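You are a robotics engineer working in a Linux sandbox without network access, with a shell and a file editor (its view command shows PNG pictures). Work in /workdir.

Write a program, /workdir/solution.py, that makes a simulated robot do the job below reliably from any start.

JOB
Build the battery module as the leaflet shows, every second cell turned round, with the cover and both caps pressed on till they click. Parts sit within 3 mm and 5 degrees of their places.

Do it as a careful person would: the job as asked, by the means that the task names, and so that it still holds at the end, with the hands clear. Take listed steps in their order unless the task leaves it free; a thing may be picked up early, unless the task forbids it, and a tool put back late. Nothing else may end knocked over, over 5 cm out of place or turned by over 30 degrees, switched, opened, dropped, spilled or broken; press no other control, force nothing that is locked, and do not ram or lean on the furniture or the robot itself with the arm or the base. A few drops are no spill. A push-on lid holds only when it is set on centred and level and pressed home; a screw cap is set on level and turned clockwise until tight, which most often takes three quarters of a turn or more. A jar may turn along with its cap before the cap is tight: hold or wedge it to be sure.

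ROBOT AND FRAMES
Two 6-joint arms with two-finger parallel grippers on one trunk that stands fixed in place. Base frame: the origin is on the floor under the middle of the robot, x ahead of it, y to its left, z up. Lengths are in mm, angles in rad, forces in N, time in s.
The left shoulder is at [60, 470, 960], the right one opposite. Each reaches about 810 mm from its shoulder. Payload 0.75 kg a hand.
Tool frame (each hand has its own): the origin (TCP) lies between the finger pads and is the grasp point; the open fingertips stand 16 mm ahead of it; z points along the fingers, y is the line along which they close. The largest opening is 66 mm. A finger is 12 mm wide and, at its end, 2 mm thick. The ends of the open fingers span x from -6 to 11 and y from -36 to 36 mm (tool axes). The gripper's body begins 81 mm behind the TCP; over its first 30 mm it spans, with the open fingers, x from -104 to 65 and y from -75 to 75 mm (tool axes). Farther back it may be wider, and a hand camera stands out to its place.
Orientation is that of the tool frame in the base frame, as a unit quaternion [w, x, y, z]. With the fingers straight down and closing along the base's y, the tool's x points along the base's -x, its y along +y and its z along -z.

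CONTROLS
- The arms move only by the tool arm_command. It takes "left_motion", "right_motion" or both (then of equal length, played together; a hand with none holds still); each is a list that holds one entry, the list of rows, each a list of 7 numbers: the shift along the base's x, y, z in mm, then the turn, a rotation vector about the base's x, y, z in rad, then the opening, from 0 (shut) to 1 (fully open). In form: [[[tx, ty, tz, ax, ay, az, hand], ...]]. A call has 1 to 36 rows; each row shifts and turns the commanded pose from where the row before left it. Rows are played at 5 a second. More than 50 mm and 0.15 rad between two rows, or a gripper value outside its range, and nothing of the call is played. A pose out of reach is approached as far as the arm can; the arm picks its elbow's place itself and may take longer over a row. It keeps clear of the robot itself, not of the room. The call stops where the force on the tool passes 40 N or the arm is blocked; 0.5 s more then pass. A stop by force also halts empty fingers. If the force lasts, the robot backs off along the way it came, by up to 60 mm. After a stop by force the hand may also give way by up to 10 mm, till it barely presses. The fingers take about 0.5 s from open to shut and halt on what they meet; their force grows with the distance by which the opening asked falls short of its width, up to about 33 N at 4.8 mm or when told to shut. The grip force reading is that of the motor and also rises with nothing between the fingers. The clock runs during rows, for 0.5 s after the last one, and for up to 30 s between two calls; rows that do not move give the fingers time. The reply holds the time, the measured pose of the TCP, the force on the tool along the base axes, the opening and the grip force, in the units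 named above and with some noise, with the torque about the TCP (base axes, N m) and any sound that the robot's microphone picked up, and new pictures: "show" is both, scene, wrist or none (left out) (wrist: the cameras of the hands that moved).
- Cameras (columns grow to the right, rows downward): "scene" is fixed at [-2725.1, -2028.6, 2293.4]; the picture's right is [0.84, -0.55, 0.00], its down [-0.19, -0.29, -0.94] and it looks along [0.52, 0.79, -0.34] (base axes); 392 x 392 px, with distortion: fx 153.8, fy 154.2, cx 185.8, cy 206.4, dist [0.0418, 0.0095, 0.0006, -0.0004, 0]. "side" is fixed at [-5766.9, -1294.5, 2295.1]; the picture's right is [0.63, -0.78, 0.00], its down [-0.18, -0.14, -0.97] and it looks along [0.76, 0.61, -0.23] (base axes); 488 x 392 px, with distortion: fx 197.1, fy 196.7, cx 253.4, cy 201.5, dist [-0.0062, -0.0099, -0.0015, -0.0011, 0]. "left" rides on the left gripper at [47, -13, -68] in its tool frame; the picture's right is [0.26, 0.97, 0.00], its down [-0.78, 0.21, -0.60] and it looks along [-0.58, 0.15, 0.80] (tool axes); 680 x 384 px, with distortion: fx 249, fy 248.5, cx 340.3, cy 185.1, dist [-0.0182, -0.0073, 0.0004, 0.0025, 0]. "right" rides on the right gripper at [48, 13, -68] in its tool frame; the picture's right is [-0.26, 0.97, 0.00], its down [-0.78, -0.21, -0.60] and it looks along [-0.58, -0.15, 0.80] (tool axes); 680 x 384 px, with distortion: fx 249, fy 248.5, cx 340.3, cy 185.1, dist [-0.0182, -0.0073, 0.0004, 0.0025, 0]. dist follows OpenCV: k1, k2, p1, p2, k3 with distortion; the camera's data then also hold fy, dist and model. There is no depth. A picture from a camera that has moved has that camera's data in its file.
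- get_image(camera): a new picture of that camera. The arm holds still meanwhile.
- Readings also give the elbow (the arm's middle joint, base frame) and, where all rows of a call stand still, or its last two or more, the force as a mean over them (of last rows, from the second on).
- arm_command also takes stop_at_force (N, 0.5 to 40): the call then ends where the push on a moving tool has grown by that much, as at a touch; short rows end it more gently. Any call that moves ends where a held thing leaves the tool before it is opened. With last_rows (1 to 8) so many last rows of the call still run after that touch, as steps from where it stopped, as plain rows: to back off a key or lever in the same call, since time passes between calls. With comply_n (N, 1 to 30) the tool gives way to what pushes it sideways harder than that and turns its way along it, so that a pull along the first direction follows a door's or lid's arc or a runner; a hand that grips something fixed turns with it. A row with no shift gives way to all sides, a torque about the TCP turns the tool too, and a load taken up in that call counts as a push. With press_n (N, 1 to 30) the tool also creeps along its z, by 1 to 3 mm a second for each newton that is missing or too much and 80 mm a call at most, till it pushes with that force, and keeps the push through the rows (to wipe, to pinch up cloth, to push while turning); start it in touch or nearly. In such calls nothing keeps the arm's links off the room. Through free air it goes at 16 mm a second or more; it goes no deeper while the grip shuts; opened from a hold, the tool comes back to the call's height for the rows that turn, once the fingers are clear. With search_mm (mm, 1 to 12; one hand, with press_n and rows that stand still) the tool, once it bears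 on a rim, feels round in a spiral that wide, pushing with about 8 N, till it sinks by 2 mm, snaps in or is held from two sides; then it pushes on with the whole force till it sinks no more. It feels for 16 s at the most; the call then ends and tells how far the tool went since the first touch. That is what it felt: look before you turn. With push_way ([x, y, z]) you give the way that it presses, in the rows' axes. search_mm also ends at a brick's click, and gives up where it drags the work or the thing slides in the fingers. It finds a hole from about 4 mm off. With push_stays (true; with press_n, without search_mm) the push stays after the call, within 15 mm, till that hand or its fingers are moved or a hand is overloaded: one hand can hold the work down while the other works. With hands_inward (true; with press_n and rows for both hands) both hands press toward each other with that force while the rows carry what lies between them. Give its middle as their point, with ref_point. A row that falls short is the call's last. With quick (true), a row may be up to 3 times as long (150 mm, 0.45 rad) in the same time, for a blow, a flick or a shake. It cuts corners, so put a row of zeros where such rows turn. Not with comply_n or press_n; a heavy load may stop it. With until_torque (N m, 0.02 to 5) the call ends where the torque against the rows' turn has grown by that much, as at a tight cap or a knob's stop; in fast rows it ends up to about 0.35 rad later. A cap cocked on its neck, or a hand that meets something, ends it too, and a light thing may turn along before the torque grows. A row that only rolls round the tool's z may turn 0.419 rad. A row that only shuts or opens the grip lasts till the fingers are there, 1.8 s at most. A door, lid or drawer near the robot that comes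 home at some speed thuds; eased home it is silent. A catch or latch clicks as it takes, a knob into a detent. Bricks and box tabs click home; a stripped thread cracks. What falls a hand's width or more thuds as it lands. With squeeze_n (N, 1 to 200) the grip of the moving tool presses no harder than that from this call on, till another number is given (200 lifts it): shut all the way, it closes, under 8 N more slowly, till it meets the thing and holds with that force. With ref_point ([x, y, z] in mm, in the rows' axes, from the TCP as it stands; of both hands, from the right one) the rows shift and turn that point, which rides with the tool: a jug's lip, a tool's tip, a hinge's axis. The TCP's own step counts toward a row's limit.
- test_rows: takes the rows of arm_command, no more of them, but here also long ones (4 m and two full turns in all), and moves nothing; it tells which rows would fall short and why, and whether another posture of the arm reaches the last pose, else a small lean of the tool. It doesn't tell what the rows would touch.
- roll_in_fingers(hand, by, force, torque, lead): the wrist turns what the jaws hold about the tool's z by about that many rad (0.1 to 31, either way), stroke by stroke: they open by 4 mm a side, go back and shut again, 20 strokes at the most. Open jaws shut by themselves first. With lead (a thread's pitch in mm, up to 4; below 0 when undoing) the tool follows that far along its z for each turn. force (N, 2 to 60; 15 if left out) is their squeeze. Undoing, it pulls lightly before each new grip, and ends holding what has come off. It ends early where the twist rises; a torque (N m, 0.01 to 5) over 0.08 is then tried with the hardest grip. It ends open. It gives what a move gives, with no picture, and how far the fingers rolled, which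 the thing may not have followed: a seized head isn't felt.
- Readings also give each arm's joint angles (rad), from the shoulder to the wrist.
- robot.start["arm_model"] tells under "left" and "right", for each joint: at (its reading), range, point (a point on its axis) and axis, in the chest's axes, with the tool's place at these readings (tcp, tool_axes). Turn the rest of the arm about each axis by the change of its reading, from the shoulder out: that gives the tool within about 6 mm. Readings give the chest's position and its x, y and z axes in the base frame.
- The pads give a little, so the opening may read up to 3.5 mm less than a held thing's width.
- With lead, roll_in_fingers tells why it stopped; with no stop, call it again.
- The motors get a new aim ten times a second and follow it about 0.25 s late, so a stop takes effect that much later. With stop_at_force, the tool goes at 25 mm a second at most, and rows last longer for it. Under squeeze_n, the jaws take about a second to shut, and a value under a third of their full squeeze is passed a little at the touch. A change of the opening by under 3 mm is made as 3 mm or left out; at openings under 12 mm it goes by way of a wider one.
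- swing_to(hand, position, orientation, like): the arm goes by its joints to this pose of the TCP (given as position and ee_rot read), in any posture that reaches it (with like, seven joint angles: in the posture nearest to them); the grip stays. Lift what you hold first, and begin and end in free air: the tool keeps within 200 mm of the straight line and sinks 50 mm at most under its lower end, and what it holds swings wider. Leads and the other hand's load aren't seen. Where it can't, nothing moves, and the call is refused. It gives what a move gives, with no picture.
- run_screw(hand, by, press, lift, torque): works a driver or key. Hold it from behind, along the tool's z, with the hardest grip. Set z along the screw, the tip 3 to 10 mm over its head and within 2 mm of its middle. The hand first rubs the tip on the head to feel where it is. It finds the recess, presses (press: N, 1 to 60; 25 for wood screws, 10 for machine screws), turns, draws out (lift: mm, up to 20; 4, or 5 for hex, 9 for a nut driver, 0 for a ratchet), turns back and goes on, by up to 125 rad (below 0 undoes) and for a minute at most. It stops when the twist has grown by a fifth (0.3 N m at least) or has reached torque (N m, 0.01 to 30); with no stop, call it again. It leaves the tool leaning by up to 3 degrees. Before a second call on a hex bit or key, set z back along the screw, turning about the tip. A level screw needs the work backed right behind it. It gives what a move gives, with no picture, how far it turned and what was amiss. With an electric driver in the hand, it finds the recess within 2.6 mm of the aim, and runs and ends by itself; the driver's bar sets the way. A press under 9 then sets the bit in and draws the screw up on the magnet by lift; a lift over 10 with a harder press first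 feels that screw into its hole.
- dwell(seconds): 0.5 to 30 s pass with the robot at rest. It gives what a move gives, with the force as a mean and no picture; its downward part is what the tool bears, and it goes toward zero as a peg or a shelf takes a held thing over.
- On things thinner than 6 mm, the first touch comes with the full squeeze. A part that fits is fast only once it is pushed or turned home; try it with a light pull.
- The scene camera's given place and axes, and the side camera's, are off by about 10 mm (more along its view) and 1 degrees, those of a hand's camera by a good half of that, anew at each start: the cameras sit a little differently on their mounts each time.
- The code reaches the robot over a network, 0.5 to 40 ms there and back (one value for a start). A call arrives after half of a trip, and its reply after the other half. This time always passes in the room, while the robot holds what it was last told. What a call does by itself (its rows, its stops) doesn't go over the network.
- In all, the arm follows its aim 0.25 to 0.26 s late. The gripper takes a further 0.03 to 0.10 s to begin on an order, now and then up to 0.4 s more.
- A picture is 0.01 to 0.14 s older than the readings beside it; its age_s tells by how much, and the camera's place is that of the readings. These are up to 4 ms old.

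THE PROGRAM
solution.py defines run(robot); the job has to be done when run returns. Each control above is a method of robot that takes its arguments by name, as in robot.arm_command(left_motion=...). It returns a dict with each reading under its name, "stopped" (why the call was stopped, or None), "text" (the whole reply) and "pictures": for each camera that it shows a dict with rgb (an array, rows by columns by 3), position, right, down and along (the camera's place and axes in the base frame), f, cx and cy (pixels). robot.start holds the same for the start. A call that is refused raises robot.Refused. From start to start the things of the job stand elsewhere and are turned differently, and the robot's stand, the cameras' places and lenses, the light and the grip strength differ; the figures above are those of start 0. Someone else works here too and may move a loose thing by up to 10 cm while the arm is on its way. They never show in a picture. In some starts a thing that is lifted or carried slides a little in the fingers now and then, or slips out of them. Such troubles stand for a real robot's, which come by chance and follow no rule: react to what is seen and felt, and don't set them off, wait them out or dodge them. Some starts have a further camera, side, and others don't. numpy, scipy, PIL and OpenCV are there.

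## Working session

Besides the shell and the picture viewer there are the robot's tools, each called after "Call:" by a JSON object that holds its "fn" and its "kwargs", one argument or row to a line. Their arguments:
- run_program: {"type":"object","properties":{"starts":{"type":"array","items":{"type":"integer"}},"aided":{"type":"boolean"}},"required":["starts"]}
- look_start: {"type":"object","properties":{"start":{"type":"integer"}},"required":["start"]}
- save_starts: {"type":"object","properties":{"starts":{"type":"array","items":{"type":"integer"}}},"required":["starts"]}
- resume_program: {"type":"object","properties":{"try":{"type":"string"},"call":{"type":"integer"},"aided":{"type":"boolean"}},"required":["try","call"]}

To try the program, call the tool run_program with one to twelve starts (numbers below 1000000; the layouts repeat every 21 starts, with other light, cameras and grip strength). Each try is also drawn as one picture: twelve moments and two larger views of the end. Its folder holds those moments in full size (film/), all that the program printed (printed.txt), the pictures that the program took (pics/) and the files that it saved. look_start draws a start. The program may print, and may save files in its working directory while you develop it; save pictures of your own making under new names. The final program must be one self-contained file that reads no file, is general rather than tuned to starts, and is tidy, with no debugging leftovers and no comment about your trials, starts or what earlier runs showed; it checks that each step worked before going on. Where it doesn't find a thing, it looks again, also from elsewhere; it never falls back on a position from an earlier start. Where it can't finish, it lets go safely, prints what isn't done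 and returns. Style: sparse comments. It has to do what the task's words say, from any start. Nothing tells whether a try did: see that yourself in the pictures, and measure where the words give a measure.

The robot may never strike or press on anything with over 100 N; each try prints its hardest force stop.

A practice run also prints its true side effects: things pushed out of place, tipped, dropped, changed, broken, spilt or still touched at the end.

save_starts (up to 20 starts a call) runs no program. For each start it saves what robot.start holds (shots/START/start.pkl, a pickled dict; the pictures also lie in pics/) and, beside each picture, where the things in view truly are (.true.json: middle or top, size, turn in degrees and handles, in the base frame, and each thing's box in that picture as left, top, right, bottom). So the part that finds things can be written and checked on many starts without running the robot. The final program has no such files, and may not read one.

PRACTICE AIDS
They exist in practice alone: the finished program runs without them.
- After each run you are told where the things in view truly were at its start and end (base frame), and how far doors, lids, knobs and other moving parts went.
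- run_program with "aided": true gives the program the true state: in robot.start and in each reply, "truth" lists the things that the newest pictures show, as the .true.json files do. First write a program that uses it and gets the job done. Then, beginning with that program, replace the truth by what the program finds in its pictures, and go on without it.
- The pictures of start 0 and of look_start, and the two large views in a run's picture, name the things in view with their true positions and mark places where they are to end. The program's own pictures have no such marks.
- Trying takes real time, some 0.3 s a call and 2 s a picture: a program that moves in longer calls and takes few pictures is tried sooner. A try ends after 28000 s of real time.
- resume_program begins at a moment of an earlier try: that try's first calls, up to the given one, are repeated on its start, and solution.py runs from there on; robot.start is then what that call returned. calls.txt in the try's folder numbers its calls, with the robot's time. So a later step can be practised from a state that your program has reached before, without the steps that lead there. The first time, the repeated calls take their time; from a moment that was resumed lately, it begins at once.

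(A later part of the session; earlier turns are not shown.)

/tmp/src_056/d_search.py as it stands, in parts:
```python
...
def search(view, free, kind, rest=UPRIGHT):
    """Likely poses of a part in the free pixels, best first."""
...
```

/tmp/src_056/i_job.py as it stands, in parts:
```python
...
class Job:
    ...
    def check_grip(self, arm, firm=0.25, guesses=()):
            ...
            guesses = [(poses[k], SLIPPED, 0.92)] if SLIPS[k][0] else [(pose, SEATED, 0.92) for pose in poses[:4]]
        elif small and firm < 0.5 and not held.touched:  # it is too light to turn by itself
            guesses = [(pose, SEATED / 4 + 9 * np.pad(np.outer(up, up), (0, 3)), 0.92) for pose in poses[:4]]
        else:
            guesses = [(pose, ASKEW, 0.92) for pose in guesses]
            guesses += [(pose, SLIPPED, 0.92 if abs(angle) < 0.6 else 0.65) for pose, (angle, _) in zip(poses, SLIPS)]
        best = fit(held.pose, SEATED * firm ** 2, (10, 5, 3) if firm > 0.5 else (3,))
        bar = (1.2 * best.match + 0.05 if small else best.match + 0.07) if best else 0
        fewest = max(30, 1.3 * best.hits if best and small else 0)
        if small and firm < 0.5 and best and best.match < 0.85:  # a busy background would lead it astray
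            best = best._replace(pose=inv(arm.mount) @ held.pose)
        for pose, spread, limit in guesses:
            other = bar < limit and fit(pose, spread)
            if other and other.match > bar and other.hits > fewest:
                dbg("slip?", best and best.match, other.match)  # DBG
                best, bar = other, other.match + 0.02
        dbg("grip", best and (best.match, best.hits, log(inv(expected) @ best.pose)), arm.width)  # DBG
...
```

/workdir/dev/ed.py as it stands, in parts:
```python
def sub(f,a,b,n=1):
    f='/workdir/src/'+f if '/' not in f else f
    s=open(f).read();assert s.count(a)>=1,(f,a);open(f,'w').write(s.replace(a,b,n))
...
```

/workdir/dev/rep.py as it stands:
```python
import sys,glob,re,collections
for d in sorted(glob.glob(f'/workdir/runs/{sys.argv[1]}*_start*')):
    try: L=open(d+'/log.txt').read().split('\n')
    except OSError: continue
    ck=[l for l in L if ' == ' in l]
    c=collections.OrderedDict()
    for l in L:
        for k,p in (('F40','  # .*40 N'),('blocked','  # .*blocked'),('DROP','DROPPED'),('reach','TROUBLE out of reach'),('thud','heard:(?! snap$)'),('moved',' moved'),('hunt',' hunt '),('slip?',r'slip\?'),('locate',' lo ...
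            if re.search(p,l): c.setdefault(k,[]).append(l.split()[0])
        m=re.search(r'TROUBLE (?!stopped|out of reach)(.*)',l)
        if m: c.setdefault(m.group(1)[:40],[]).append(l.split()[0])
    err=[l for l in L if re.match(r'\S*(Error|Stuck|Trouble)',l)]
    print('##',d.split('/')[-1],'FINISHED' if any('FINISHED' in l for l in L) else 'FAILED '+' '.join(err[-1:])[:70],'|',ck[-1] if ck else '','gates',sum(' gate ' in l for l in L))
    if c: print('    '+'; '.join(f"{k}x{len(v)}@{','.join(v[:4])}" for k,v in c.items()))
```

```bash
cd /workdir; timeout 550 python3 dev/t_slip.py 04{0,1,3,4,5} 05{0,1,3,4,5,6} 060 2>&1 > /tmp/slips.txt; python3 - <<'E'
import re
for l in open('/tmp/slips.txt'):
    m=re.search(r'old (\S+)/(\d+) new (\S+)/(\d+)',l)
    if m and int(m.group(4))<0.95*int(m.group(2)): print(l.strip()[:140])
E
wc -l /tmp/slips.txt; awk '{print $3}' /tmp/slips.txt | sort | uniq -c; sed -n 376,392p src/i_job.py
```

```text
Traceback (most recent call last):
  File "/workdir/dev/t_slip.py", line 6, in <module>
    L=open(run+'/log.txt').read().split('\n');prev=None
      ~~~~^^^^^^^^^^^^^^^^
FileNotFoundError: [Errno 2] No such file or directory: '/workdir/runs/053_start3006/log.txt'
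start132 711 black cap later 0.42 old 0.47/45 new 0.61/41 d 1.8 dz -0.9->0.6 tilt 0->18 true 177
start132 764 black cap later 0.42 old 0.54/70 new 0.79/63 d 4.6 dz 1.6->-2.2 tilt 13->15 true 154
tart2019 424 black cap first 0.67 old 0.92/104 new 0.90/93 d 1.9 dz -0.1->-0.3 tilt 0->1 true 0
tart2106 302 separator first 0.75 old 0.73/90 new 0.83/79 d 11.0 dz 0.3->-10.6 tilt 0->1 true 1
tart5014 555 separator later 0.30 old 0.75/69 new 0.50/36 d 8.5 dz -0.3->-8.8 tilt 0->2 true 1
116 /tmp/slips.txt
     22 black
     50 cell
     13 cover
     11 link
      9 red
     11 separator
        held.setbacks = 0
        raise Trouble(f"nowhere to put the {held.kind}")

    def set_down(self, arm, place):
        held, over = arm.held, shifted(place, 7 * UP)
        try:
            self.check_grip(arm)
        except Trouble:
            self.world.fallen.add(held.kind)
        self.shift(arm, over @ inv(held.pose), 8, learn=0.3)
        level = frame(apply(over, held.shape.middle))
        arm.settle(level, held.pose @ inv(over) @ level, (6, 6, 3, 0.02, 0.02, 0.08), 4)
        self.stand(arm, NEARBY)

    def stand(self, arm, spread):
        """Lowers the part that is held just over the table onto it, and lets go."""
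        held = arm.held
```

```bash
cd /workdir/dev; python3 - <<'E'
from ed import *
sub('i_job.py',"fewest = max(30, 1.3 * best.hits if best and small else 0)","fewest = max(30, (1.3 if small else 0.7) * best.hits if best else 0)")
E
cd /workdir; python3 dev/build.py; grep -n "fewest =" src/i_job.py; cp dev/sol_std.py solution.py
```

```text
311:        fewest = max(30, (1.3 if small else 0.7) * best.hits if best else 0)
```

Call:
{"fn": "run_program", "kwargs": {
  "starts": [3025,2112],
  "aided": true
}}

```text
start 3025: the program ran to its end; ended at 1487 s after 496 calls; force stops 0; side effects: none; picture: runs/061_start3025/film.png
truly, at the start (base frame, mm): slim prismatic cell middle [448.0, -62.0, 795.0], turned 31.0 degrees; slim prismatic cell middle [513.0, 94.0, 795.0], turned 57.0 degrees; slim prismatic cell middle [610.0, 181.0, 795.0], turned 83.0 degrees; slim prismatic cell middle [394.0, 146.0, 795.0], turned -175.0 degrees; cell separator middle [480.0, -228.0, 792.0], turned -93.0 degrees; push-on link middle [727.0, -321.0, 748.0], turned 35.0 degrees; cell separator middle [477.0, -288.0, 792.0], turned -93.0 degrees; push-on link middle [567.0, -427.0, 748.0], turned 78.0 degrees; cell separator middle [474.0, -348.0, 792.0], turned -93.0 degrees; push-on link middle [632.0, -469.0, 748.0], turned 59.0 degrees; module cover middle [698.0, -186.0, 765.0], turned 82.0 degrees; module case middle [555.0, -100.0, 798.0], turned -90.0 degrees; separator stand middle [477.0, -288.0, 755.0], turned -93.0 degrees
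truly, at the end (base frame, mm): slim prismatic cell middle [554.0, -51.0, 808.0], turned -90.0 degrees; slim prismatic cell middle [554.0, -85.0, 808.0], turned 90.0 degrees; slim prismatic cell middle [554.0, -117.0, 808.0], turned -90.0 degrees; cell separator middle [555.0, -69.0, 819.0], turned -90.0 degrees; cell separator middle [555.0, -101.0, 819.0], turned 90.0 degrees; module cover middle [554.0, -101.0, 866.0], turned -90.0 degrees; black terminal cap middle [524.0, -51.0, 878.0], turned 20.0 degrees; red terminal cap middle [525.0, -150.0, 878.0], turned 66.0 degrees; separator stand middle [477.0, -288.0, 755.0], turned -93.0 degrees
finished

start 2112: the program ran to its end; ended at 1191 s after 351 calls; force stops 0; side effects: none; picture: runs/061_start2112/film.png
truly, at the start (base frame, mm): slim prismatic cell middle [637.0, -81.0, 795.0], turned 180.0 degrees; slim prismatic cell middle [438.0, 99.0, 795.0], turned -20.0 degrees; slim prismatic cell middle [583.0, 202.0, 795.0], turned 165.0 degrees; slim prismatic cell middle [493.0, 233.0, 795.0], turned -63.0 degrees; cell separator middle [400.0, -205.0, 792.0], turned -61.0 degrees; push-on link middle [607.0, -239.0, 748.0], turned -2.0 degrees; cell separator middle [430.0, -258.0, 792.0], turned -61.0 degrees; push-on link middle [378.0, -423.0, 748.0], turned 84.0 degrees; cell separator middle [459.0, -310.0, 792.0], turned -61.0 degrees; push-on link middle [513.0, -397.0, 748.0], turned 126.0 degrees; module cover middle [637.0, -379.0, 765.0], turned -69.0 degrees; black terminal cap middle [662.0, 306.0, 751.0], turned 122.0 degrees; red terminal cap middle [469.0, 303.0, 751.0], turned -21.0 degrees; separator stand middle [430.0, -258.0, 755.0], turned -61.0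 degrees; module case middle [505.0, -50.0, 798.0], turned -90.0 degrees
truly, at the end (base frame, mm): slim prismatic cell middle [504.0, -33.0, 808.0], turned 90.0 degrees; slim prismatic cell middle [505.0, -66.0, 808.0], turned -90.0 degrees; slim prismatic cell middle [319.0, -105.0, 754.0], turned 58.0 degrees; slim prismatic cell middle [504.0, 1.0, 808.0], turned -90.0 degrees; cell separator middle [400.0, -205.0, 792.0], turned -61.0 degrees; push-on link middle [607.0, -239.0, 748.0], turned -2.0 degrees; cell separator middle [430.0, -258.0, 792.0], turned -61.0 degrees; push-on link middle [378.0, -423.0, 748.0], turned 84.0 degrees; cell separator middle [459.0, -310.0, 792.0], turned -61.0 degrees; module cover middle [637.0, -379.0, 765.0], turned -69.0 degrees; red terminal cap middle [469.0, 303.0, 751.0], turned -21.0 degrees; separator stand middle [430.0, -258.0, 755.0], turned -61.0 degrees; module case middle [504.0, -49.0, 798.0], turned -90.0 degrees
 the cell 4 does not get into its place
```

```bash
cd /workdir; cp /tmp/final_056.py solution.py; python3 dev/rep.py 061 | cut -c1-400; awk '/== cell 4/{p=1} p' runs/061_start2112/log.txt | cut -c1-170 | head -170
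```

```text
## 061_start2112 FAILED main.Stuck: the cell 4 does not get into its place | 342 == cell 4 t=1158 cpu=149 349MB gates 10
    DROPx2@60,119; huntx22@63,122,180,189; slip?x1@105; setdownx2@107,141
## 061_start3025 FINISHED | 482 == red cap t=1448 cpu=157 501MB gates 27
    setdownx5@64,113,153,384; locatex1@277; the cover does not show in the fingersx1@378; slip?x1@382
171 == cell 4 t=579 cpu=63 349MB
173 coax right (257.8 -92.6 785.5) (90.0 0.0 0.0) 10.00
177 coaxed (88.8 5.3 0.0) (3.8 7.8 7.2)
180 hunt cell (320.0 -95.0) True
180 == cell 4 t=611 cpu=68 349MB
182 coax right (312.5 -69.2 785.5) (0.0 50.0 0.0) 10.00
186 coaxed (1.2 51.2 -0.0) (-2.8 -5.4 0.1)
189 hunt cell (310.0 -50.0) True
189 == cell 4 t=640 cpu=72 349MB
191 coax right (302.9 -95.3 785.5) (-19.1 -46.2 0.0) 10.00
195 coaxed (-20.2 -44.9 -5.7) (1.2 3.9 -2.2)
198 hunt cell (290.0 -120.0) True
198 == cell 4 t=667 cpu=77 349MB
200 coax right (300.5 -100.9 785.6) (-19.1 -46.2 0.0) 10.00
204 coaxed (-19.9 -45.6 -5.6) (-2.1 -2.3 -3.6)
207 hunt cell (290.0 -125.0) True
207 == cell 4 t=700 cpu=81 349MB
209 coax right (307.0 -59.8 785.5) (0.0 50.0 0.0) 10.00
213 coaxed (1.5 51.5 0.2) (-0.9 -1.8 1.2)
216 hunt cell (305.0 -40.0) True
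216 == cell 4 t=730 cpu=86 349MB
218 coax right (304.6 -75.9 785.5) (-0.0 -50.0 0.0) 10.00
222 coaxed (0.6 -46.0 0.1) (-1.2 2.4 5.0)
225 hunt cell (300.0 -105.0) True
225 == cell 4 t=757 cpu=90 349MB
227 coax right (303.9 -98.0 785.5) (-0.0 -50.0 0.0) 10.00
231 coaxed (1.6 -45.6 0.4) (3.9 6.1 8.6)
234 hunt cell (295.0 -120.0) True
234 == cell 4 t=792 cpu=95 349MB
236 coax right (326.9 -84.1 785.5) (46.2 19.1 0.0) 10.00
240 coaxed (46.0 22.9 0.3) (3.0 6.0 1.2)
243 hunt cell (345.0 -80.0) True
243 == cell 4 t=821 cpu=99 349MB
245 coax right (319.8 -98.9 785.5) (-35.4 -35.4 0.0) 10.00
249 coaxed (-35.8 -34.9 -5.3) (-1.2 -0.6 -1.4)
252 hunt cell (295.0 -115.0) True
252 == cell 4 t=850 cpu=104 349MB
254 coax right (316.4 -102.0 785.6) (-35.4 -35.4 0.0) 10.00
258 coaxed (-35.2 -35.1 -5.7) (0.7 1.9 -1.5)
261 hunt cell (290.0 -120.0) True
261 == cell 4 t=884 cpu=108 349MB
263 coax right (312.2 -106.1 785.5) (-35.4 -35.4 0.0) 10.00
267 coaxed (-35.7 -34.5 -5.6) (-0.6 0.8 -1.3)
270 hunt cell (290.0 -125.0) True
270 == cell 4 t=914 cpu=112 349MB
272 coax right (313.5 -71.5 785.5) (-19.1 46.2 0.0) 10.00
276 coaxed (-14.4 47.2 0.1) (2.0 0.1 2.1)
279 hunt cell (300.0 -55.0) True
279 == cell 4 t=941 cpu=117 349MB
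281 coax right (308.9 -79.5 785.6) (-0.0 -50.0 0.0) 10.00
285 coaxed (1.0 -47.0 -0.9) (-2.1 -0.8 2.7)
288 hunt cell (305.0 -105.0) True
288 == cell 4 t=975 cpu=122 349MB
290 coax right (309.4 -96.4 785.5) (-0.0 -50.0 0.0) 10.00
294 coaxed (0.8 -47.0 -0.6) (0.1 2.7 3.5)
297 hunt cell (300.0 -120.0) True
297 == cell 4 t=1007 cpu=126 349MB
299 coax right (309.6 -64.4 785.5) (0.0 50.0 0.0) 10.00
303 coaxed (4.2 51.2 0.1) (1.2 0.4 1.2)
306 hunt cell (305.0 -45.0) True
306 == cell 4 t=1035 cpu=131 349MB
308 coax right (307.0 -80.5 785.5) (-0.0 -50.0 0.0) 10.00
312 coaxed (1.2 -45.4 0.2) (1.5 3.3 4.5)
315 hunt cell (300.0 -105.0) True
315 == cell 4 t=1068 cpu=135 349MB
317 coax right (307.1 -100.1 785.5) (-0.0 -50.0 0.0) 10.00
321 coaxed (1.0 -46.2 0.2) (-1.0 1.1 4.1)
324 hunt cell (300.0 -125.0) True
324 == cell 4 t=1100 cpu=140 349MB
326 coax right (330.1 -89.7 785.5) (46.2 19.1 0.0) 10.00
330 coaxed (46.3 22.4 0.0) (-0.3 0.1 1.8)
333 hunt cell (350.0 -80.0) True
333 == cell 4 t=1128 cpu=144 349MB
335 coax right (322.0 -95.3 785.5) (-46.2 -19.1 0.0) 10.00
339 coaxed (-43.4 -17.6 -1.5) (2.9 3.6 2.6)
342 hunt cell (295.0 -105.0) True
342 == cell 4 t=1158 cpu=149 349MB
344 coax right (314.0 -108.6 785.5) (-35.4 -35.4 0.0) 10.00
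348 coaxed (-36.0 -35.0 -6.1) (-1.6 0.0 -1.6)
351 hunt cell (290.0 -130.0) True
351 Traceback (most recent call last):
  File "solution.py", line 10, in run
    if not step.done: job.achieve(step)
                      ~~~~~~~~~~~^^^^^^
  File "/workdir/main.py", line 2435, in achieve
    raise Stuck(f"the {step.name} does not get into its place")
main.Stuck: the cell 4 does not get into its place
```

```bash
cd /workdir; grep -E "^(11[0-9]|12[0-9]|16[5-9]|17[0-9]|18[0-2]) " runs/061_start2112/log.txt | cut -c1-170; grep -n "def fetch" -A62 src/i_job.py; grep -n "^def drags" -A22 src/g_plan.py; ls runs/061_start2112/ck | tail -30 | tr '\n' ' '; python3 dev/mont.py /tmp/m5.png 1 0.9 0 $(ls runs/061_start2112/ov/{0122,0180,0189}_see.jpg 2>/dev/null)
```

```text
117 at pick [0.3 0.3 -0.9 | 0.1 -0.1 0.2]
118 width 27.70 [0.3 0.2 -0.8 | -0.0 -0.2 0.1]
119   # arm_command stopped in row 9 (right hand): the held thing left the tool; the commanded pose is now the measured one
119 TROUBLE stopped in row 9 (right hand): the held thing left the tool; the commanded pose is now the measured 
119 DROPPED cell (294.9 -48.2 787.9)
122 hunt cell (295.0 -50.0) True
122 == cell 2 t=405 cpu=42 349MB
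122 pick cell 2 right (639.9 -75.9 740.0) cost 9.8 -0.30 26 True tilt 55 28.00 over 4.5 q2 0.80 
167 gate 18 (0.0 0.0) True [0.0 -1.1 3.1 | 0.0 -0.2 0.0] [1.3 0.5 -4.3 | 0.4 -0.7 -0.1]
167 end [1.3 0.5 13.7 | 0.4 -0.7 -0.1] (-1.1 -2.7 -6.4)
171 placed 0.42 0.63 0.01 -0.17 true (0.0 -0.5 0.0)
171 == cell 2 t=579 cpu=63 349MB
171 == cell 4 t=579 cpu=63 349MB
173 coax right (257.8 -92.6 785.5) (90.0 0.0 0.0) 10.00
177 coaxed (88.8 5.3 0.0) (3.8 7.8 7.2)
180 hunt cell (320.0 -95.0) True
180 == cell 4 t=611 cpu=68 349MB
182 coax right (312.5 -69.2 785.5) (0.0 50.0 0.0) 10.00
142:    def fetch(self, step):
143-        things = [thing for thing in self.world.all(step.kind) if thing.loose]
144-        things = [thing for thing in things if norm((thing.pose - step.place(self.world))[:2, 3]) < 60] or things
145-        self.planner, G = Planner(self.world, step), grasps(step.kind)
146-        lying = [thing for thing in things if thing.kind in WEIGHT and not thing.upright()]
147-        picks = self.planner.picks([thing for thing in things if thing not in lying or thing.pose[2, 2] > 0.5], self.shunned)
148-        plans = itertools.chain([plan for plan in picks if plan.thing not in lying or G.firm[plan.grasp]][:24],
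149-                                *(itertools.islice(raisings(self.world, thing, self.shunned), 12) for thing in lying))
150-        for plan in plans:
151-            arm, pose, tipping = plan.arm, G.pose[plan.grasp], plan.goal.ndim == 3
152-            T = plan.thing.pose @ planar(0, 0, 0, plan.tweak.skew) @ pose
153-            held, q = Held(step.kind, inv(pose), G.width[plan.grasp], G.firm[plan.grasp]), arm.joints(T)
154-            if tipping:
155-                held.weight /= 2
156-            elif (plan.thing.on_mat() and arm.overload(q, held.weight) > 0.3
157-                  and not retreat(self.world, arm, q, held, [plan.thing], RESERVE)):
158-                continue
159-            hover = self.hover(arm, T)
160-            if hover is None:
161-                continue
162-            dbg("pick", step.name, arm.side, plan.thing.pose[:3, 3], "cost %.1f" % plan.cost, plan.tweak[1:3], plan.final, "tilt %.0f" % np.degrees(np.arccos(min(-T[2, 2], 1))), held.width, "over %.1f q2 %.2f" % (arm.overload(q, held.weight), q[2]), "" if plan.thing.upright() else "LYING")  # DBG
163-            expected = plan.thing.pose
164-            if self.grasp(plan, held, hover):
165-                if tipping:
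166-                    self.tip(arm, plan.thing.pose @ inv(expected) @ plan.goal)
167-                else:
168-                    self.lift(arm, plan.tweak.skew)
169-                self.misses.pop()
170-            return
171-        for thing in things:
172-            self.confirm(thing)
173-        if not any(thing in self.world.things and self.coax(thing) for thing in things):
174-            raise Trouble(f"no way to pick the {step.kind}")
175-
176-    def coax(self, thing):
177-        """Slides a part that can't be gripped where it lies to a better spot, if there is a way."""
178-        for arm, T, d in itertools.islice(drags(self.world, thing), 8):
179-            above, low = arm.joints(shifted(T, 20 * UP)), shifted(T, -6 * UP)
180-            if route(self.world, arm, arm.q, above, None, 0) is not None:
181-                dbg("coax", arm.side, T[:3, 3], d, np.degrees(np.arccos(-T[2, 2])))  # DBG
182-                arm.grip(0, 3)
183-                self.travel(arm, above)
184-                self.world.remove(thing)
185-                with suppress(Trouble):
186-                    self.shift(arm, low, 5)
187-                    self.glide(arm, [straight(arm, low, shifted(low, d))], 10)
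188-                dbg("coaxed", (arm.tool() - T)[:3, 3], arm.force)  # DBG
189-                self.shift(arm, shifted(arm.tool(), 40 * UP))
190-                self.lose(thing.kind, shifted(thing.pose, d))
191-                return True
192-
193-    def grasp(self, plan, held, hover):
194-        """Closes the fingers on a part, unless a close look shows it to be elsewhere."""
195-        arm, thing = plan.arm, plan.thing
196-        before, opening = thing.pose, min(held.width + 2 * plan.tweak.spare, OPEN)
197-        self.travel(arm, hover)
198-        arm.anchor()
199-        arm.grip(OPEN, 3, look=True)
200-        view = self.see(arm)
201-        pose = thing.pose @ planar(0, 0, 0, plan.tweak.skew)
202-        T = pose @ inv(held.pose)
203-        if thing not in self.world.things or norm((thing.pose - before)[:3, 3]) > 12:
204-            dbg("moved")  # DBG
294:def drags(world, thing):
295-    """Arms, tool poses and shifts with which a fingertip on a low part slides it to a freer, nearer spot; best first."""
296-    obstacles, balls = solids(world, [thing]), part_balls(thing.kind)
297-    R, size = thing.pose[:3, :3], thing.shape.high - thing.shape.low
298-    top = thing.middle() + UP * (size / 2 / (np.abs(R[2]) + 1e-6)).min()
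299-    shifts = np.array([length * turn(2, k * np.pi / 8)[:, 0] for length in (50, 90, 130, 170) for k in range(16)])
300-    costs = (np.min([np.abs(norm((top + shifts - p)[:, :2]) - 430) for p in SHOULDER.values()], 0) / 60 + norm(shifts) / 150
301-             - clearance(frame(top + shifts), np.array([(0, 0, 0, size.max() / 2 + 40)]), obstacles, False) / 15)
302-    least = min(clearance(thing.pose[None], balls, obstacles, False)[0], 4) - 2
303-    for d in shifts[np.argsort(costs)] if top[2] < TABLE + 40 else []:
304-        path = shifted(thing.pose, np.linspace(0, 1, 12)[:, None] * d)
305-        if clearance(path, balls, obstacles, False).min() > least and world.on_table(apply(path, thing.shape.middle)[:, :2]).all():
306-            point = top + R @ (d @ R * (size > 60)) * 25 / norm(d)
307-            for arm, T, _ in pokes(world, point, [thing], sides=(0, 0.5, -0.5, 1, -1, 1.5, -1.5))[:12]:
308-                leg = straight(arm, T, shifted(T, d))
309-                if np.isfinite(strain(leg)).all() and room(arm, leg, hand_balls(0), obstacles, False).min() > 2:
310-                    yield arm, T, d
311-                    break
312-
313-
314-def within_reach(arm, T):
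315-    """The pose, drawn in toward the shoulder where it is too far."""
316-    d = apply(T, (0, 0, -HAND)) - arm.base()[:3, 3]
0088_286.4.pkl 0102_336.8.pkl 0105_357.6.pkl 0109_365.1.pkl 0122_405.2.pkl 0138_493.3.pkl 0139_500.0.pkl 0143_509.3.pkl 0152_526.5.pkl 0155_547.4.pkl 0171_579.1.pkl 0180_610.7.pkl 0189_640.2.pkl 0198_666.6.pkl 0207_700.2.pkl 0216_729.8.pkl 0225_757.3.pkl 0234_791.8.pkl 0243_821.4.pkl 0252_850.4.pkl 0261_883.8.pkl 0270_914.1.pkl 0279_940.9.pkl 0288_974.9.pkl 0297_1006.9.pkl 0306_1035.4.pkl 0315_1067.9.pkl 0324_1099.8.pkl 0333_1128.2.pkl 0342_1157.5.pkl 
```

View /tmp/m5.png

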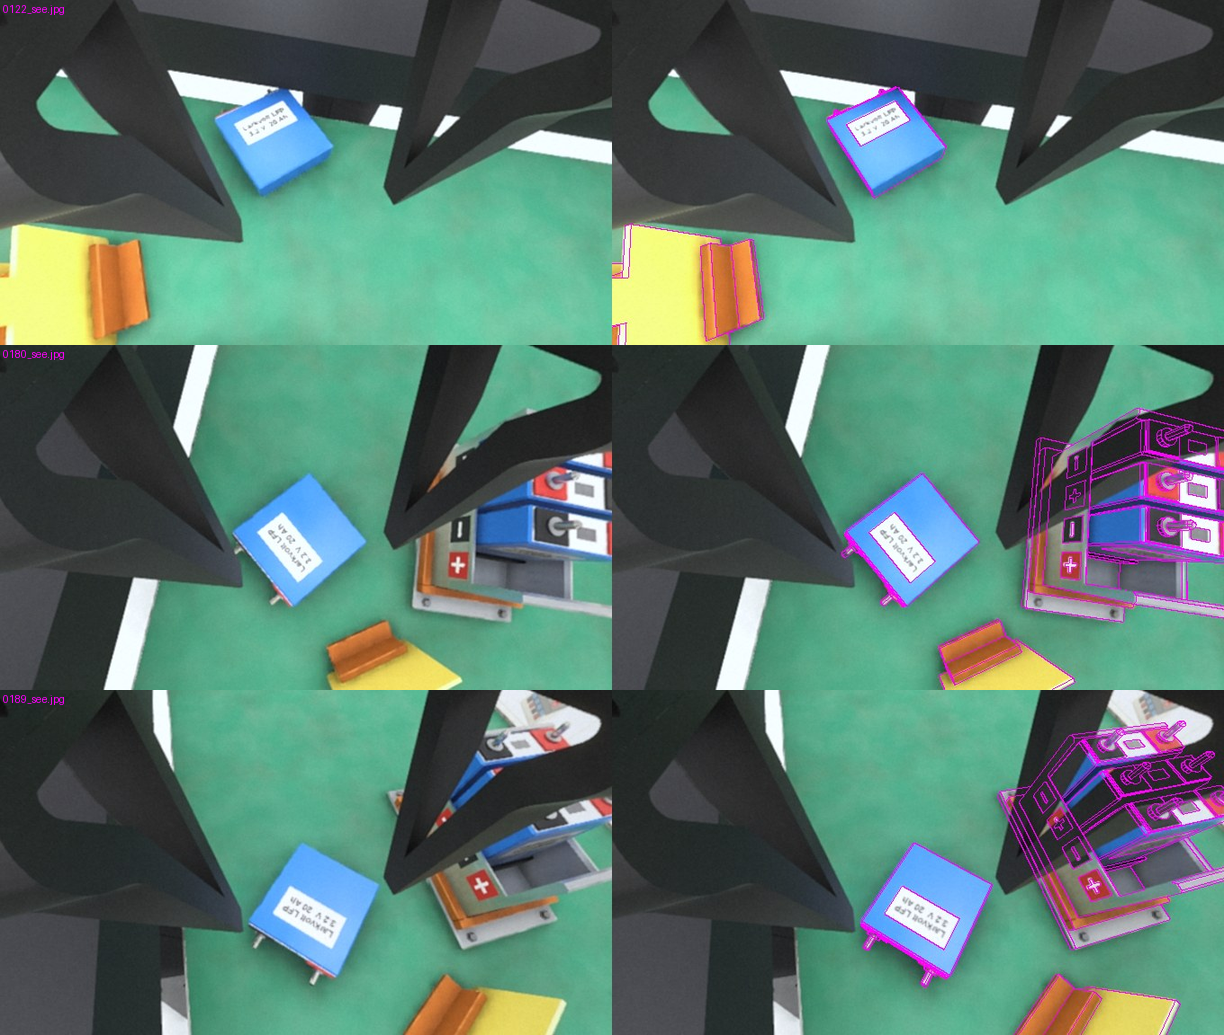

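```bash
cd /workdir; cat dev/shim.py | head -70; ls dev/*.py | tr '\n' ' '; cat dev/sol_one.py; grep -n "^def grasps" -A62 src/g_plan.py; grep -n "^def grasp_costs" -A32 src/g_plan.py
```

```text
"""dev harness: logs calls, pickles checkpoints, saves overlays"""
import sys,pickle,time,os,re,glob,traceback,copy
os.environ.setdefault('OPENBLAS_NUM_THREADS','1')
sys.path.insert(0,'/workdir');sys.path.insert(0,'/workdir/dev')
import main
from main import *
from data import overlay,tpose,KIND
from PIL import Image
cv2.setNumThreads(1)
np.set_printoptions(precision=2,suppress=True,linewidth=220)
class Spy:
    def __init__(s,robot,n=0):
        s.r=robot;s.start=robot.start;s.n=n;s.Refused=robot.Refused;s.last=robot.start;s.newest=robot.start.get('truth')
    def __getattr__(s,k):
        f=getattr(s.r,k)
        def g(**kw):
            s.n+=1;r=f(**kw)
            if 'clock' in r: s.last=r
            t=r.get('text','')
            odd=[l for l in t.split('\n') if not re.match(r'(clock|left|right|chest|head|pictures|truth|stops so far|$)',l)]
            if odd or r.get('stopped'): dbg('  #',k,' | '.join(odd)[:170])
            with open('trace.pkl','ab') as fh: pickle.dump((s.n,k,kw,{a:b for a,b in r.items() if a not in('pictures','truth')},TRACE.pop('aims',None)),fh)
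            if 'truth' in r and r.get('pictures'): s.newest=r['truth']
            return r
        return g
S=None;LOG=None;TRACE={}
main.TRACE=TRACE
def fmt(x):
    if isinstance(x,np.ndarray) and x.shape==(6,): return '[%.1f %.1f %.1f | %.1f %.1f %.1f]'%(*x[:3],*np.degrees(x[3:]))
    if isinstance(x,np.ndarray): return '('+' '.join('%.1f'%v for v in x.ravel())+')'
    if isinstance(x,float): return '%.2f'%x
    if isinstance(x,tuple): return ' '.join(map(fmt,x))
    return str(x)
def dbg(*a):
    LOG.write(f"{S.n} "+' '.join(map(fmt,a))+'\n');LOG.flush()
def snap(view,items,tag):
    if os.environ.get('NOSNAP'): return
    os.makedirs('ov',exist_ok=True)
    Image.fromarray(np.hstack([np.uint8(view.image)[::-1,::-1],overlay(view,items)])).save(f'ov/{S.n:04d}_{tag}.jpg',quality=88)
    name={id(v):k for k,v in SHAPES.items()}
    pickle.dump(dict(picture=view.picture,free=np.packbits(view.free),pose=view.pose,items=[(name.get(id(s)),T) for s,T in items],truth=getattr(S,'newest',None)),open(f'ov/{S.n:04d}_{tag}.pkl','wb'))
def checkpoint(job,tag):
    keep=[(a,a.robot) for a in job.arms]
    for a in job.arms: a.robot=None
    os.makedirs('ck',exist_ok=True)
    pickle.dump((S.n,job),open(f"ck/{S.n:04d}_{S.last['clock']:.1f}.pkl",'wb'))
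    for a,r in keep: a.robot=r
    dbg('==',tag,'t=%.0f cpu=%.0f %dMB'%(S.last['clock'],time.process_time(),__import__('resource').getrusage(0).ru_maxrss>>10))
_vi=View.__init__
def _init(s,p,gains=None):
    gains=p.get("gains",np.ones(3)) if gains is None else gains
    _vi(s,p,gains);s.picture=dict(p,gains=gains)
View.__init__=_init
def true(step):
    """true pose of the step's part relative to its place"""
    tr=[tpose(t) for t in getattr(S,'newest',None) or [] if t['name'] in KIND]
    case=[T for k,T in tr if k=='case'];mine=[T for k,T in tr if k==step.kind]
    if not case or not mine: return '-'
    G=planar(*case[0][:3,3])@step.pose;T=min(mine,key=lambda T:norm((T-G)[:3,3]))
    return 'true',(T-G)[:3,3]
main.dbg,main.snap,main.checkpoint,main.true=dbg,snap,checkpoint,true
def begin(robot):
    global S,LOG
    LOG=open('log.txt','w');S=Spy(robot)
    if robot.start['clock']>1:
        st=os.getcwd().split('_start')[-1].split('_')[0]
        c=sorted(glob.glob(f"/workdir/runs/*_start{st}/ck/*_{robot.start['clock']:.1f}.pkl"))
        assert c,('no checkpoint',robot.start['clock'])
        S.n,job=pickle.load(open(c[0],'rb'))
        for a in job.arms:
dev/arm0.py dev/ba.py dev/ba2.py dev/build.py dev/bundle.py dev/c2.py dev/cast.py dev/cast2.py dev/colstat.py dev/crop.py dev/data.py dev/drift.py dev/drops.py dev/ed.py dev/edges.py dev/fake.py dev/final.py dev/final_056.py dev/fingerfit.py dev/gt.py dev/hue.py dev/inject.py dev/kin.py dev/lay.py dev/mkcaps.py dev/mkseps.py dev/mkset.py dev/models.py dev/mont.py dev/ov.py dev/ovs.py dev/pecks.py dev/rec.py dev/rep.py dev/shapefit.py dev/shim.py dev/slips.py dev/sol_collect.py dev/sol_drop.py dev/sol_one.py dev/sol_peek.py dev/sol_std.py dev/t_calls.py dev/t_caps.py dev/t_caps2.py dev/t_cellshape.py dev/t_cov.py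 dev/t_drop.py dev/t_far.py dev/t_glare.py dev/t_grip.py dev/t_links.py dev/t_plan.py dev/t_rel.py dev/t_replan.py dev/t_see.py dev/t_sepoff.py dev/t_seps.py dev/t_slide.py dev/t_slip.py dev/t_stock.py dev/t_survey.py dev/tr.py dev/vis.py dev/zoom.py import sys
sys.path.insert(0,'/workdir/dev')
from shim import *
def run(robot):
    job,S,resumed=begin(robot)
    try:
        if not resumed: job.survey()
        step=next(s for s in job.steps if not s.done)
        job.world.fallen|=set(job.world.lacking())
        job.achieve(step)
        job.leave()
        dbg('FINISHED');print('finished')
    except Exception: dbg(traceback.format_exc());print(traceback.format_exc()[-40:])
77:def grasps(kind):
78-    """Tool poses in the part's frame, with the width gripped and a cost."""
79-    across, along = (0, np.pi), (np.pi / 2, -np.pi / 2)
80-    round_about = np.arange(12) * np.pi / 6
81-    cap = [Grip(round_about, 24, 10), Grip(round_about, 24, 4, 2, tilt=90, rest=UPSIDE_DOWN)]
82-    grips = {"cell": [Grip(across, 28, 83), Grip([0], 28, 83, 1.2, -12), Grip([np.pi], 28, 83, 1.2, 12)]
83-             + [Grip(round_about, 6.4, 101, SHAKY, x, tilt=100) for x in (POST, -POST)],
84-             "separator": [Grip(across, 3, 72), Grip(across, 3, 81, 0.7), Grip(along, 24, 80, 3, ahead=4, tilt=135),
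85-                           Grip(along, 24, 80, 5, ahead=-0.7, tilt=135)],
86-             "link": [Grip(across, 18.2, 5), Grip(along, 16.2, 8, 0.2), Grip(along, 16.2, 6, 2, ahead=4),
87-                      Grip(along, 52, 7, 3, ahead=4, tilt=90, rest=UPSIDE_DOWN)],
88-             "cover": [Grip(along, 14, 37), Grip(across, 56, 37, 0.5)], "red cap": cap, "black cap": cap}[kind]
89-    found, tips = [], FINGER_POINTS[:6] * (1, 0, 1)
90-    for grip in grips:
91-        base = frame() if grip.rest == UPRIGHT else inv(shifted(rest_pose(kind, grip.rest), -TABLE * UP))
92-        for heading, tilt, flip in itertools.product(grip.headings, np.radians(range(0, grip.tilt + 1, 5)), (0, np.pi)):
93-            R, forward = tool_down(heading, tilt) @ turn(2, flip), turn(2, heading)[:, 0]
94-            p = (grip.x, 0, 0) - R @ PAD
95-            p[2] = grip.height - (tips @ R[2]).min()
96-            if grip.ahead is not None:
97-                p += forward * (grip.ahead - ((tips @ R.T + p) @ forward).max())
98-            cost = grip.cost + (tilt / 0.8) ** 2 + 1.5 * (grip.width == 3 and flip > 0)
99-            if not SHAPES[kind].turns:  # the camera must see a cap from the side
100-                cost += 8 * max(abs((base[2, :3] @ R) @ GAZE) - 0.7, 0)
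101-            found.append((base @ frame(p, R), grip.width, cost, grip.cost < SHAKY))
102-    return Grasp(*map(np.array, zip(*found)))
103-
104-
105-def unspun(kind, tools):
106-    """Tool poses in a part's frame; round a round part they are turned so that the jaws close along its y."""
107-    return tools if SHAPES[kind].turns else frame(R=turn(2, np.arctan2(tools[:, 0, 1], tools[:, 1, 1]))) @ tools
108-
109-
110-def strain(q, margin=0.02):
111-    """A cost for postures near the joints' limits; endless beyond them."""
112-    _, shoulder, elbow, roll, pitch, spin = np.moveaxis(q, -1, 0)
113-    soft = np.maximum([12 * (shoulder - 1.12), 4 * (1.1 - elbow), 8 * (0.8 - elbow), 3 * (0.55 - pitch),
114-                       4 * (pitch - 1.85), np.abs(spin) - 2.6], 0).sum(0)
115-    return np.where(slack(q) > margin, soft + 0.1 * roll ** 2, np.inf)
116-
117-
118-def crowding(gap, least):
119-    return np.where(gap > least, 0.15 * np.maximum(6 - gap, 0), np.inf)
120-
121-
122-def grasp_costs(arm, kind, G, pose, obstacles, tweaks, least, wanted=True):
123-    """The cost of each wanted grasp of a part at this pose, and the tweak that gives it."""
124-    costs, chosen = np.full(len(G.cost), np.inf), np.zeros(len(G.cost), int)
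125-    for k, tweak in enumerate(tweaks):
126-        raised = shifted(pose, tweak.lift * UP)
127-        turned = raised @ planar(0, 0, 0, tweak.skew)
128-        overlap = max(-clearance(turned[None], part_balls(kind), obstacles, False)[0], 0) if tweak.skew else 0
129-        if overlap > 22:
130-            continue
131-        T = turned @ G.pose
132-        q = arm.joints(T)
133-        reach = strain(np.array([q, arm.joints(shifted(T, (tweak.rise - tweak.lift) * UP))]), 0.02 * np.sign(least)).max(0)
134-        reach += 0.02 * tweak.lift + 5 * abs(tweak.skew) + 0.3 * overlap + 0.6 * arm.overload(q, WEIGHT.get(kind, 0))
135-        for width in np.unique(G.width[G.width < 40] if tweak.skew else G.width):
136-            todo = np.flatnonzero(wanted & (reach < costs) & (G.width == width))
137-            if len(todo):
138-                balls = hand_balls(min(width + 2 * tweak.spare, OPEN))
139-                own = clearance(T[todo], balls, [(raised, SHAPES[kind].boxes)], False) + 3 * (not tweak.skew)
122:def grasp_costs(arm, kind, G, pose, obstacles, tweaks, least, wanted=True):
123-    """The cost of each wanted grasp of a part at this pose, and the tweak that gives it."""
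124-    costs, chosen = np.full(len(G.cost), np.inf), np.zeros(len(G.cost), int)
125-    for k, tweak in enumerate(tweaks):
126-        raised = shifted(pose, tweak.lift * UP)
127-        turned = raised @ planar(0, 0, 0, tweak.skew)
128-        overlap = max(-clearance(turned[None], part_balls(kind), obstacles, False)[0], 0) if tweak.skew else 0
129-        if overlap > 22:
130-            continue
131-        T = turned @ G.pose
132-        q = arm.joints(T)
133-        reach = strain(np.array([q, arm.joints(shifted(T, (tweak.rise - tweak.lift) * UP))]), 0.02 * np.sign(least)).max(0)
134-        reach += 0.02 * tweak.lift + 5 * abs(tweak.skew) + 0.3 * overlap + 0.6 * arm.overload(q, WEIGHT.get(kind, 0))
135-        for width in np.unique(G.width[G.width < 40] if tweak.skew else G.width):
136-            todo = np.flatnonzero(wanted & (reach < costs) & (G.width == width))
137-            if len(todo):
138-                balls = hand_balls(min(width + 2 * tweak.spare, OPEN))
139-                own = clearance(T[todo], balls, [(raised, SHAPES[kind].boxes)], False) + 3 * (not tweak.skew)
140-                cost = reach[todo] + crowding(np.minimum(room(arm, q[todo], balls, obstacles), own), least)
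141-                better = cost < costs[todo]
142-                costs[todo[better]], chosen[todo[better]] = cost[better], k
143-    return costs, chosen
144-
145-
146-def staging_places(world, kind, rest, obstacles):
147-    """Poses on the bare mat, well clear of its edges and of other things."""
148-    free = cv2.distanceTransform(np.uint8(world.table & (world.mat >= 1)), cv2.DIST_L2, 5) * MAP_STEP
149-    T = at_rest(SHAPES[kind], rest_pose(kind, rest))
150-    radius = norm(apply(T, SHAPES[kind].vertices)[:, :2]).max() + 25 * (rest != UPRIGHT)
151-    spots = world.grid[::5, ::5][free[::5, ::5] > radius + 12]
152-    gaps = clearance(frame(np.c_[spots, np.full(len(spots), TABLE + 5)]), np.array([(0, 0, 0, radius)]), obstacles, False)
153-    return np.array([planar(x, y, 0, k * np.pi / 8) @ T for x, y in spots[gaps > 14] for k in range(16)]).reshape(-1, 4, 4)
154-
```

```bash
cd /workdir; cat dev/t_far.py | head -40; grep -n "^def strain" -B1 -A14 src/*.py | cut -d- -f3- ; grep -n "^def room" -A22 src/*.py | cut -d- -f3-; grep -n "def hover" -A8 src/i_job.py; grep -n "def tip" -A11 src/i_job.py; grep -n "def shunned" -A6 src/i_job.py; grep -n "^def solids" -A14 src/*.py | cut -d- -f3-; grep -n "^def clearance" -A16 src/*.py | cut -d- -f3-
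```

```text
"""which lying-cell poses have a raising plan or a drag: layout 20 at cell 4, and a map"""
import sys;sys.path.insert(0,'/workdir/dev')
from data import *
job=pickle.load(open('/workdir/runs/050_start2036/ck/0157_471.9.pkl','rb'))[1];w=job.world
for t in w.things: t.shape=SHAPES[t.kind]
c=[t for t in w.all('cell') if t.loose][0];w.remove(c)
print('board',[b[0][:3,3] for b in w.boards])
def test(x,y,yaw):
    t=Thing('cell',planar(x,y,0,yaw)@rest_pose('cell',Rest(0,90)))
    if clearance(t.pose[None],part_balls('cell'),solids(w),False)[0]<-1: return None
    w.things.append(t)
    r=next(raisings(w,t,lambda *a:0),None);d=next(drags(w,t),None) if r is None else None
    w.things.pop();return r,d,t
if __name__=='__main__':
  for x,y in ((778,-219),(770,-200),(740,-120),(700,-100),(720,50),(640,100),(450,-20),(640,300),(720,300)):
    out=[]
    for yaw in np.arange(8)*np.pi/4:
        t0=time.time();o=test(x,y,yaw);out.append('-' if o is None else 'R%.0f'%o[0].cost if o[0] else 'D' if o[1] else 'x')
    print(x,y,'r=%.0f'%min(norm(np.array([x,y])-p[:2]) for p in SHOULDER.values()),' '.join(out),flush=True)

src/g_plan.py:110:def strain(q, margin=0.02):
    """A cost for postures near the joints' limits; endless beyond them."""
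    _, shoulder, elbow, roll, pitch, spin = np.moveaxis(q, -1, 0)
    soft = np.maximum([12 * (shoulder - 1.12), 4 * (1.1 - elbow), 8 * (0.8 - elbow), 3 * (0.55 - pitch),
                       4 * (pitch - 1.85), np.abs(spin) - 2.6], 0).sum(0)
    return np.where(slack(q) > margin, soft + 0.1 * roll ** 2, np.inf)


def crowding(gap, least):
    return np.where(gap > least, 0.15 * np.maximum(6 - gap, 0), np.inf)


def grasp_costs(arm, kind, G, pose, obstacles, tweaks, least, wanted=True):
    """The cost of each wanted grasp of a part at this pose, and the tweak that gives it."""
    costs, chosen = np.full(len(G.cost), np.inf), np.zeros(len(G.cost), int)
src/g_plan.py:72:def room(arm, q, balls, obstacles, table=True):
    return np.minimum(clearance(arm.pose(q), balls, obstacles, table), clearance(arm.forearm(q), FOREARM_BALLS, obstacles))


@lru_cache(None)
def grasps(kind):
    """Tool poses in the part's frame, with the width gripped and a cost."""
    across, along = (0, np.pi), (np.pi / 2, -np.pi / 2)
    round_about = np.arange(12) * np.pi / 6
    cap = [Grip(round_about, 24, 10), Grip(round_about, 24, 4, 2, tilt=90, rest=UPSIDE_DOWN)]
    grips = {"cell": [Grip(across, 28, 83), Grip([0], 28, 83, 1.2, -12), Grip([np.pi], 28, 83, 1.2, 12)]
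             + [Grip(round_about, 6.4, 101, SHAKY, x, tilt=100) for x in (POST, -POST)],
             "separator": [Grip(across, 3, 72), Grip(across, 3, 81, 0.7), Grip(along, 24, 80, 3, ahead=4, tilt=135),
                           Grip(along, 24, 80, 5, ahead=-0.7, tilt=135)],
             "link": [Grip(across, 18.2, 5), Grip(along, 16.2, 8, 0.2), Grip(along, 16.2, 6, 2, ahead=4),
                      Grip(along, 52, 7, 3, ahead=4, tilt=90, rest=UPSIDE_DOWN)],
             "cover": [Grip(along, 14, 37), Grip(across, 56, 37, 0.5)], "red cap": cap, "black cap": cap}[kind]
    found, tips = [], FINGER_POINTS[:6] * (1, 0, 1)
    for grip in grips:
        base = frame() if grip.rest == UPRIGHT else inv(shifted(rest_pose(kind, grip.rest), -TABLE * UP))
        for heading, tilt, flip in itertools.product(grip.headings, np.radians(range(0, grip.tilt + 1, 5)), (0, np.pi)):
            R, forward = tool_down(heading, tilt) @ turn(2, flip), turn(2, heading)[:, 0]
            p = (grip.x, 0, 0) - R @ PAD
134:    def hover(self, arm, T):
135-        """A posture drawn back from this tool pose, so that the camera shows what the fingers were at."""
136-        for back, up in ((45, 12), (35, 22), (60, 30), (20, 25), (0, 30)):
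137-            q = arm.joints(within_reach(arm, shifted(T @ frame((0, 0, -back)), up * UP)))
138-            gap = room(arm, q[None], hand_balls(OPEN), solids(self.world))[0]
139-            if gap > 4 and route(self.world, arm, arm.q, q, None, arm.width):
140-                return q
141-
142-    def fetch(self, step):
266:    def tip(self, arm, poses):
267-        """Leads a fallen part through these poses, with its edge on the table, and lets go."""
268-        try:
269-            self.glide(arm, [arm.joints(poses @ inv(arm.held.pose))], 10)
270-            dbg("tipped", arm.error(poses[-1], arm.held.pose))  # DBG
271-            self.world.add(Thing(arm.held.kind, at_rest(arm.held.shape, poses[-1]), ROUGHLY))
272-        finally:
273-            self.world.lost[arm.held.kind] = (arm.tool() @ arm.held.pose)[:2, 3]
274-            self.release(arm, 8)
275-        self.shift(arm, shifted(arm.tool(), 35 * UP))
276-
277-    def draw_in(self, arm):
127:    def shunned(self, arm, thing):
128-        G = grasps(thing.kind)
129-        costs = np.zeros(len(G.cost))
130-        for a, T in self.misses:
131-            costs += 2.5 * (a is arm) * (np.abs((thing.pose @ G.pose - T) * (100, 100, 100, 1)).max((1, 2)) < 25)
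132-        return costs
133-
src/g_plan.py:53:def solids(world, without=()):
    return [(t.pose, t.shape.boxes) for t in world.things if t not in without] + world.boards + [ROBOT_BODY]


def clearance(poses, balls, obstacles, table=True):
    """The least gap, 30 at most, that the balls have at each of these poses."""
    P = np.float32(apply(poses, balls[:, :3]))
    radii = np.broadcast_to(np.float32(balls[:, 3]), P.shape[:2])
    gaps = np.minimum(P[..., 2] - TABLE - radii, 30) if table else np.full(P.shape[:2], 30.0)
    for pose, boxes in obstacles:
        Q = apply(np.float32(inv(pose)), P)
        low, high = boxes[..., 0].min(0), boxes[..., 1].max(0)
        near = (np.abs(Q - (low + high) / 2) - (high - low) / 2).max(-1) < radii + 30
        d = np.abs(Q[near][:, None] - boxes.mean(2)) - np.ptp(boxes, axis=2) / 2
        d = norm(np.maximum(d, 0)) + np.minimum(d.max(-1), 0)
src/g_plan.py:57:def clearance(poses, balls, obstacles, table=True):
    """The least gap, 30 at most, that the balls have at each of these poses."""
    P = np.float32(apply(poses, balls[:, :3]))
    radii = np.broadcast_to(np.float32(balls[:, 3]), P.shape[:2])
    gaps = np.minimum(P[..., 2] - TABLE - radii, 30) if table else np.full(P.shape[:2], 30.0)
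    for pose, boxes in obstacles:
        Q = apply(np.float32(inv(pose)), P)
        low, high = boxes[..., 0].min(0), boxes[..., 1].max(0)
        near = (np.abs(Q - (low + high) / 2) - (high - low) / 2).max(-1) < radii + 30
        d = np.abs(Q[near][:, None] - boxes.mean(2)) - np.ptp(boxes, axis=2) / 2
        d = norm(np.maximum(d, 0)) + np.minimum(d.max(-1), 0)
        gaps[near] = np.minimum(gaps[near], d.min(1, initial=99) - radii[near])
    return gaps.min(1)


def room(arm, q, balls, obstacles, table=True):
    return np.minimum(clearance(arm.pose(q), balls, obstacles, table), clearance(arm.forearm(q), FOREARM_BALLS, obstacles))
```

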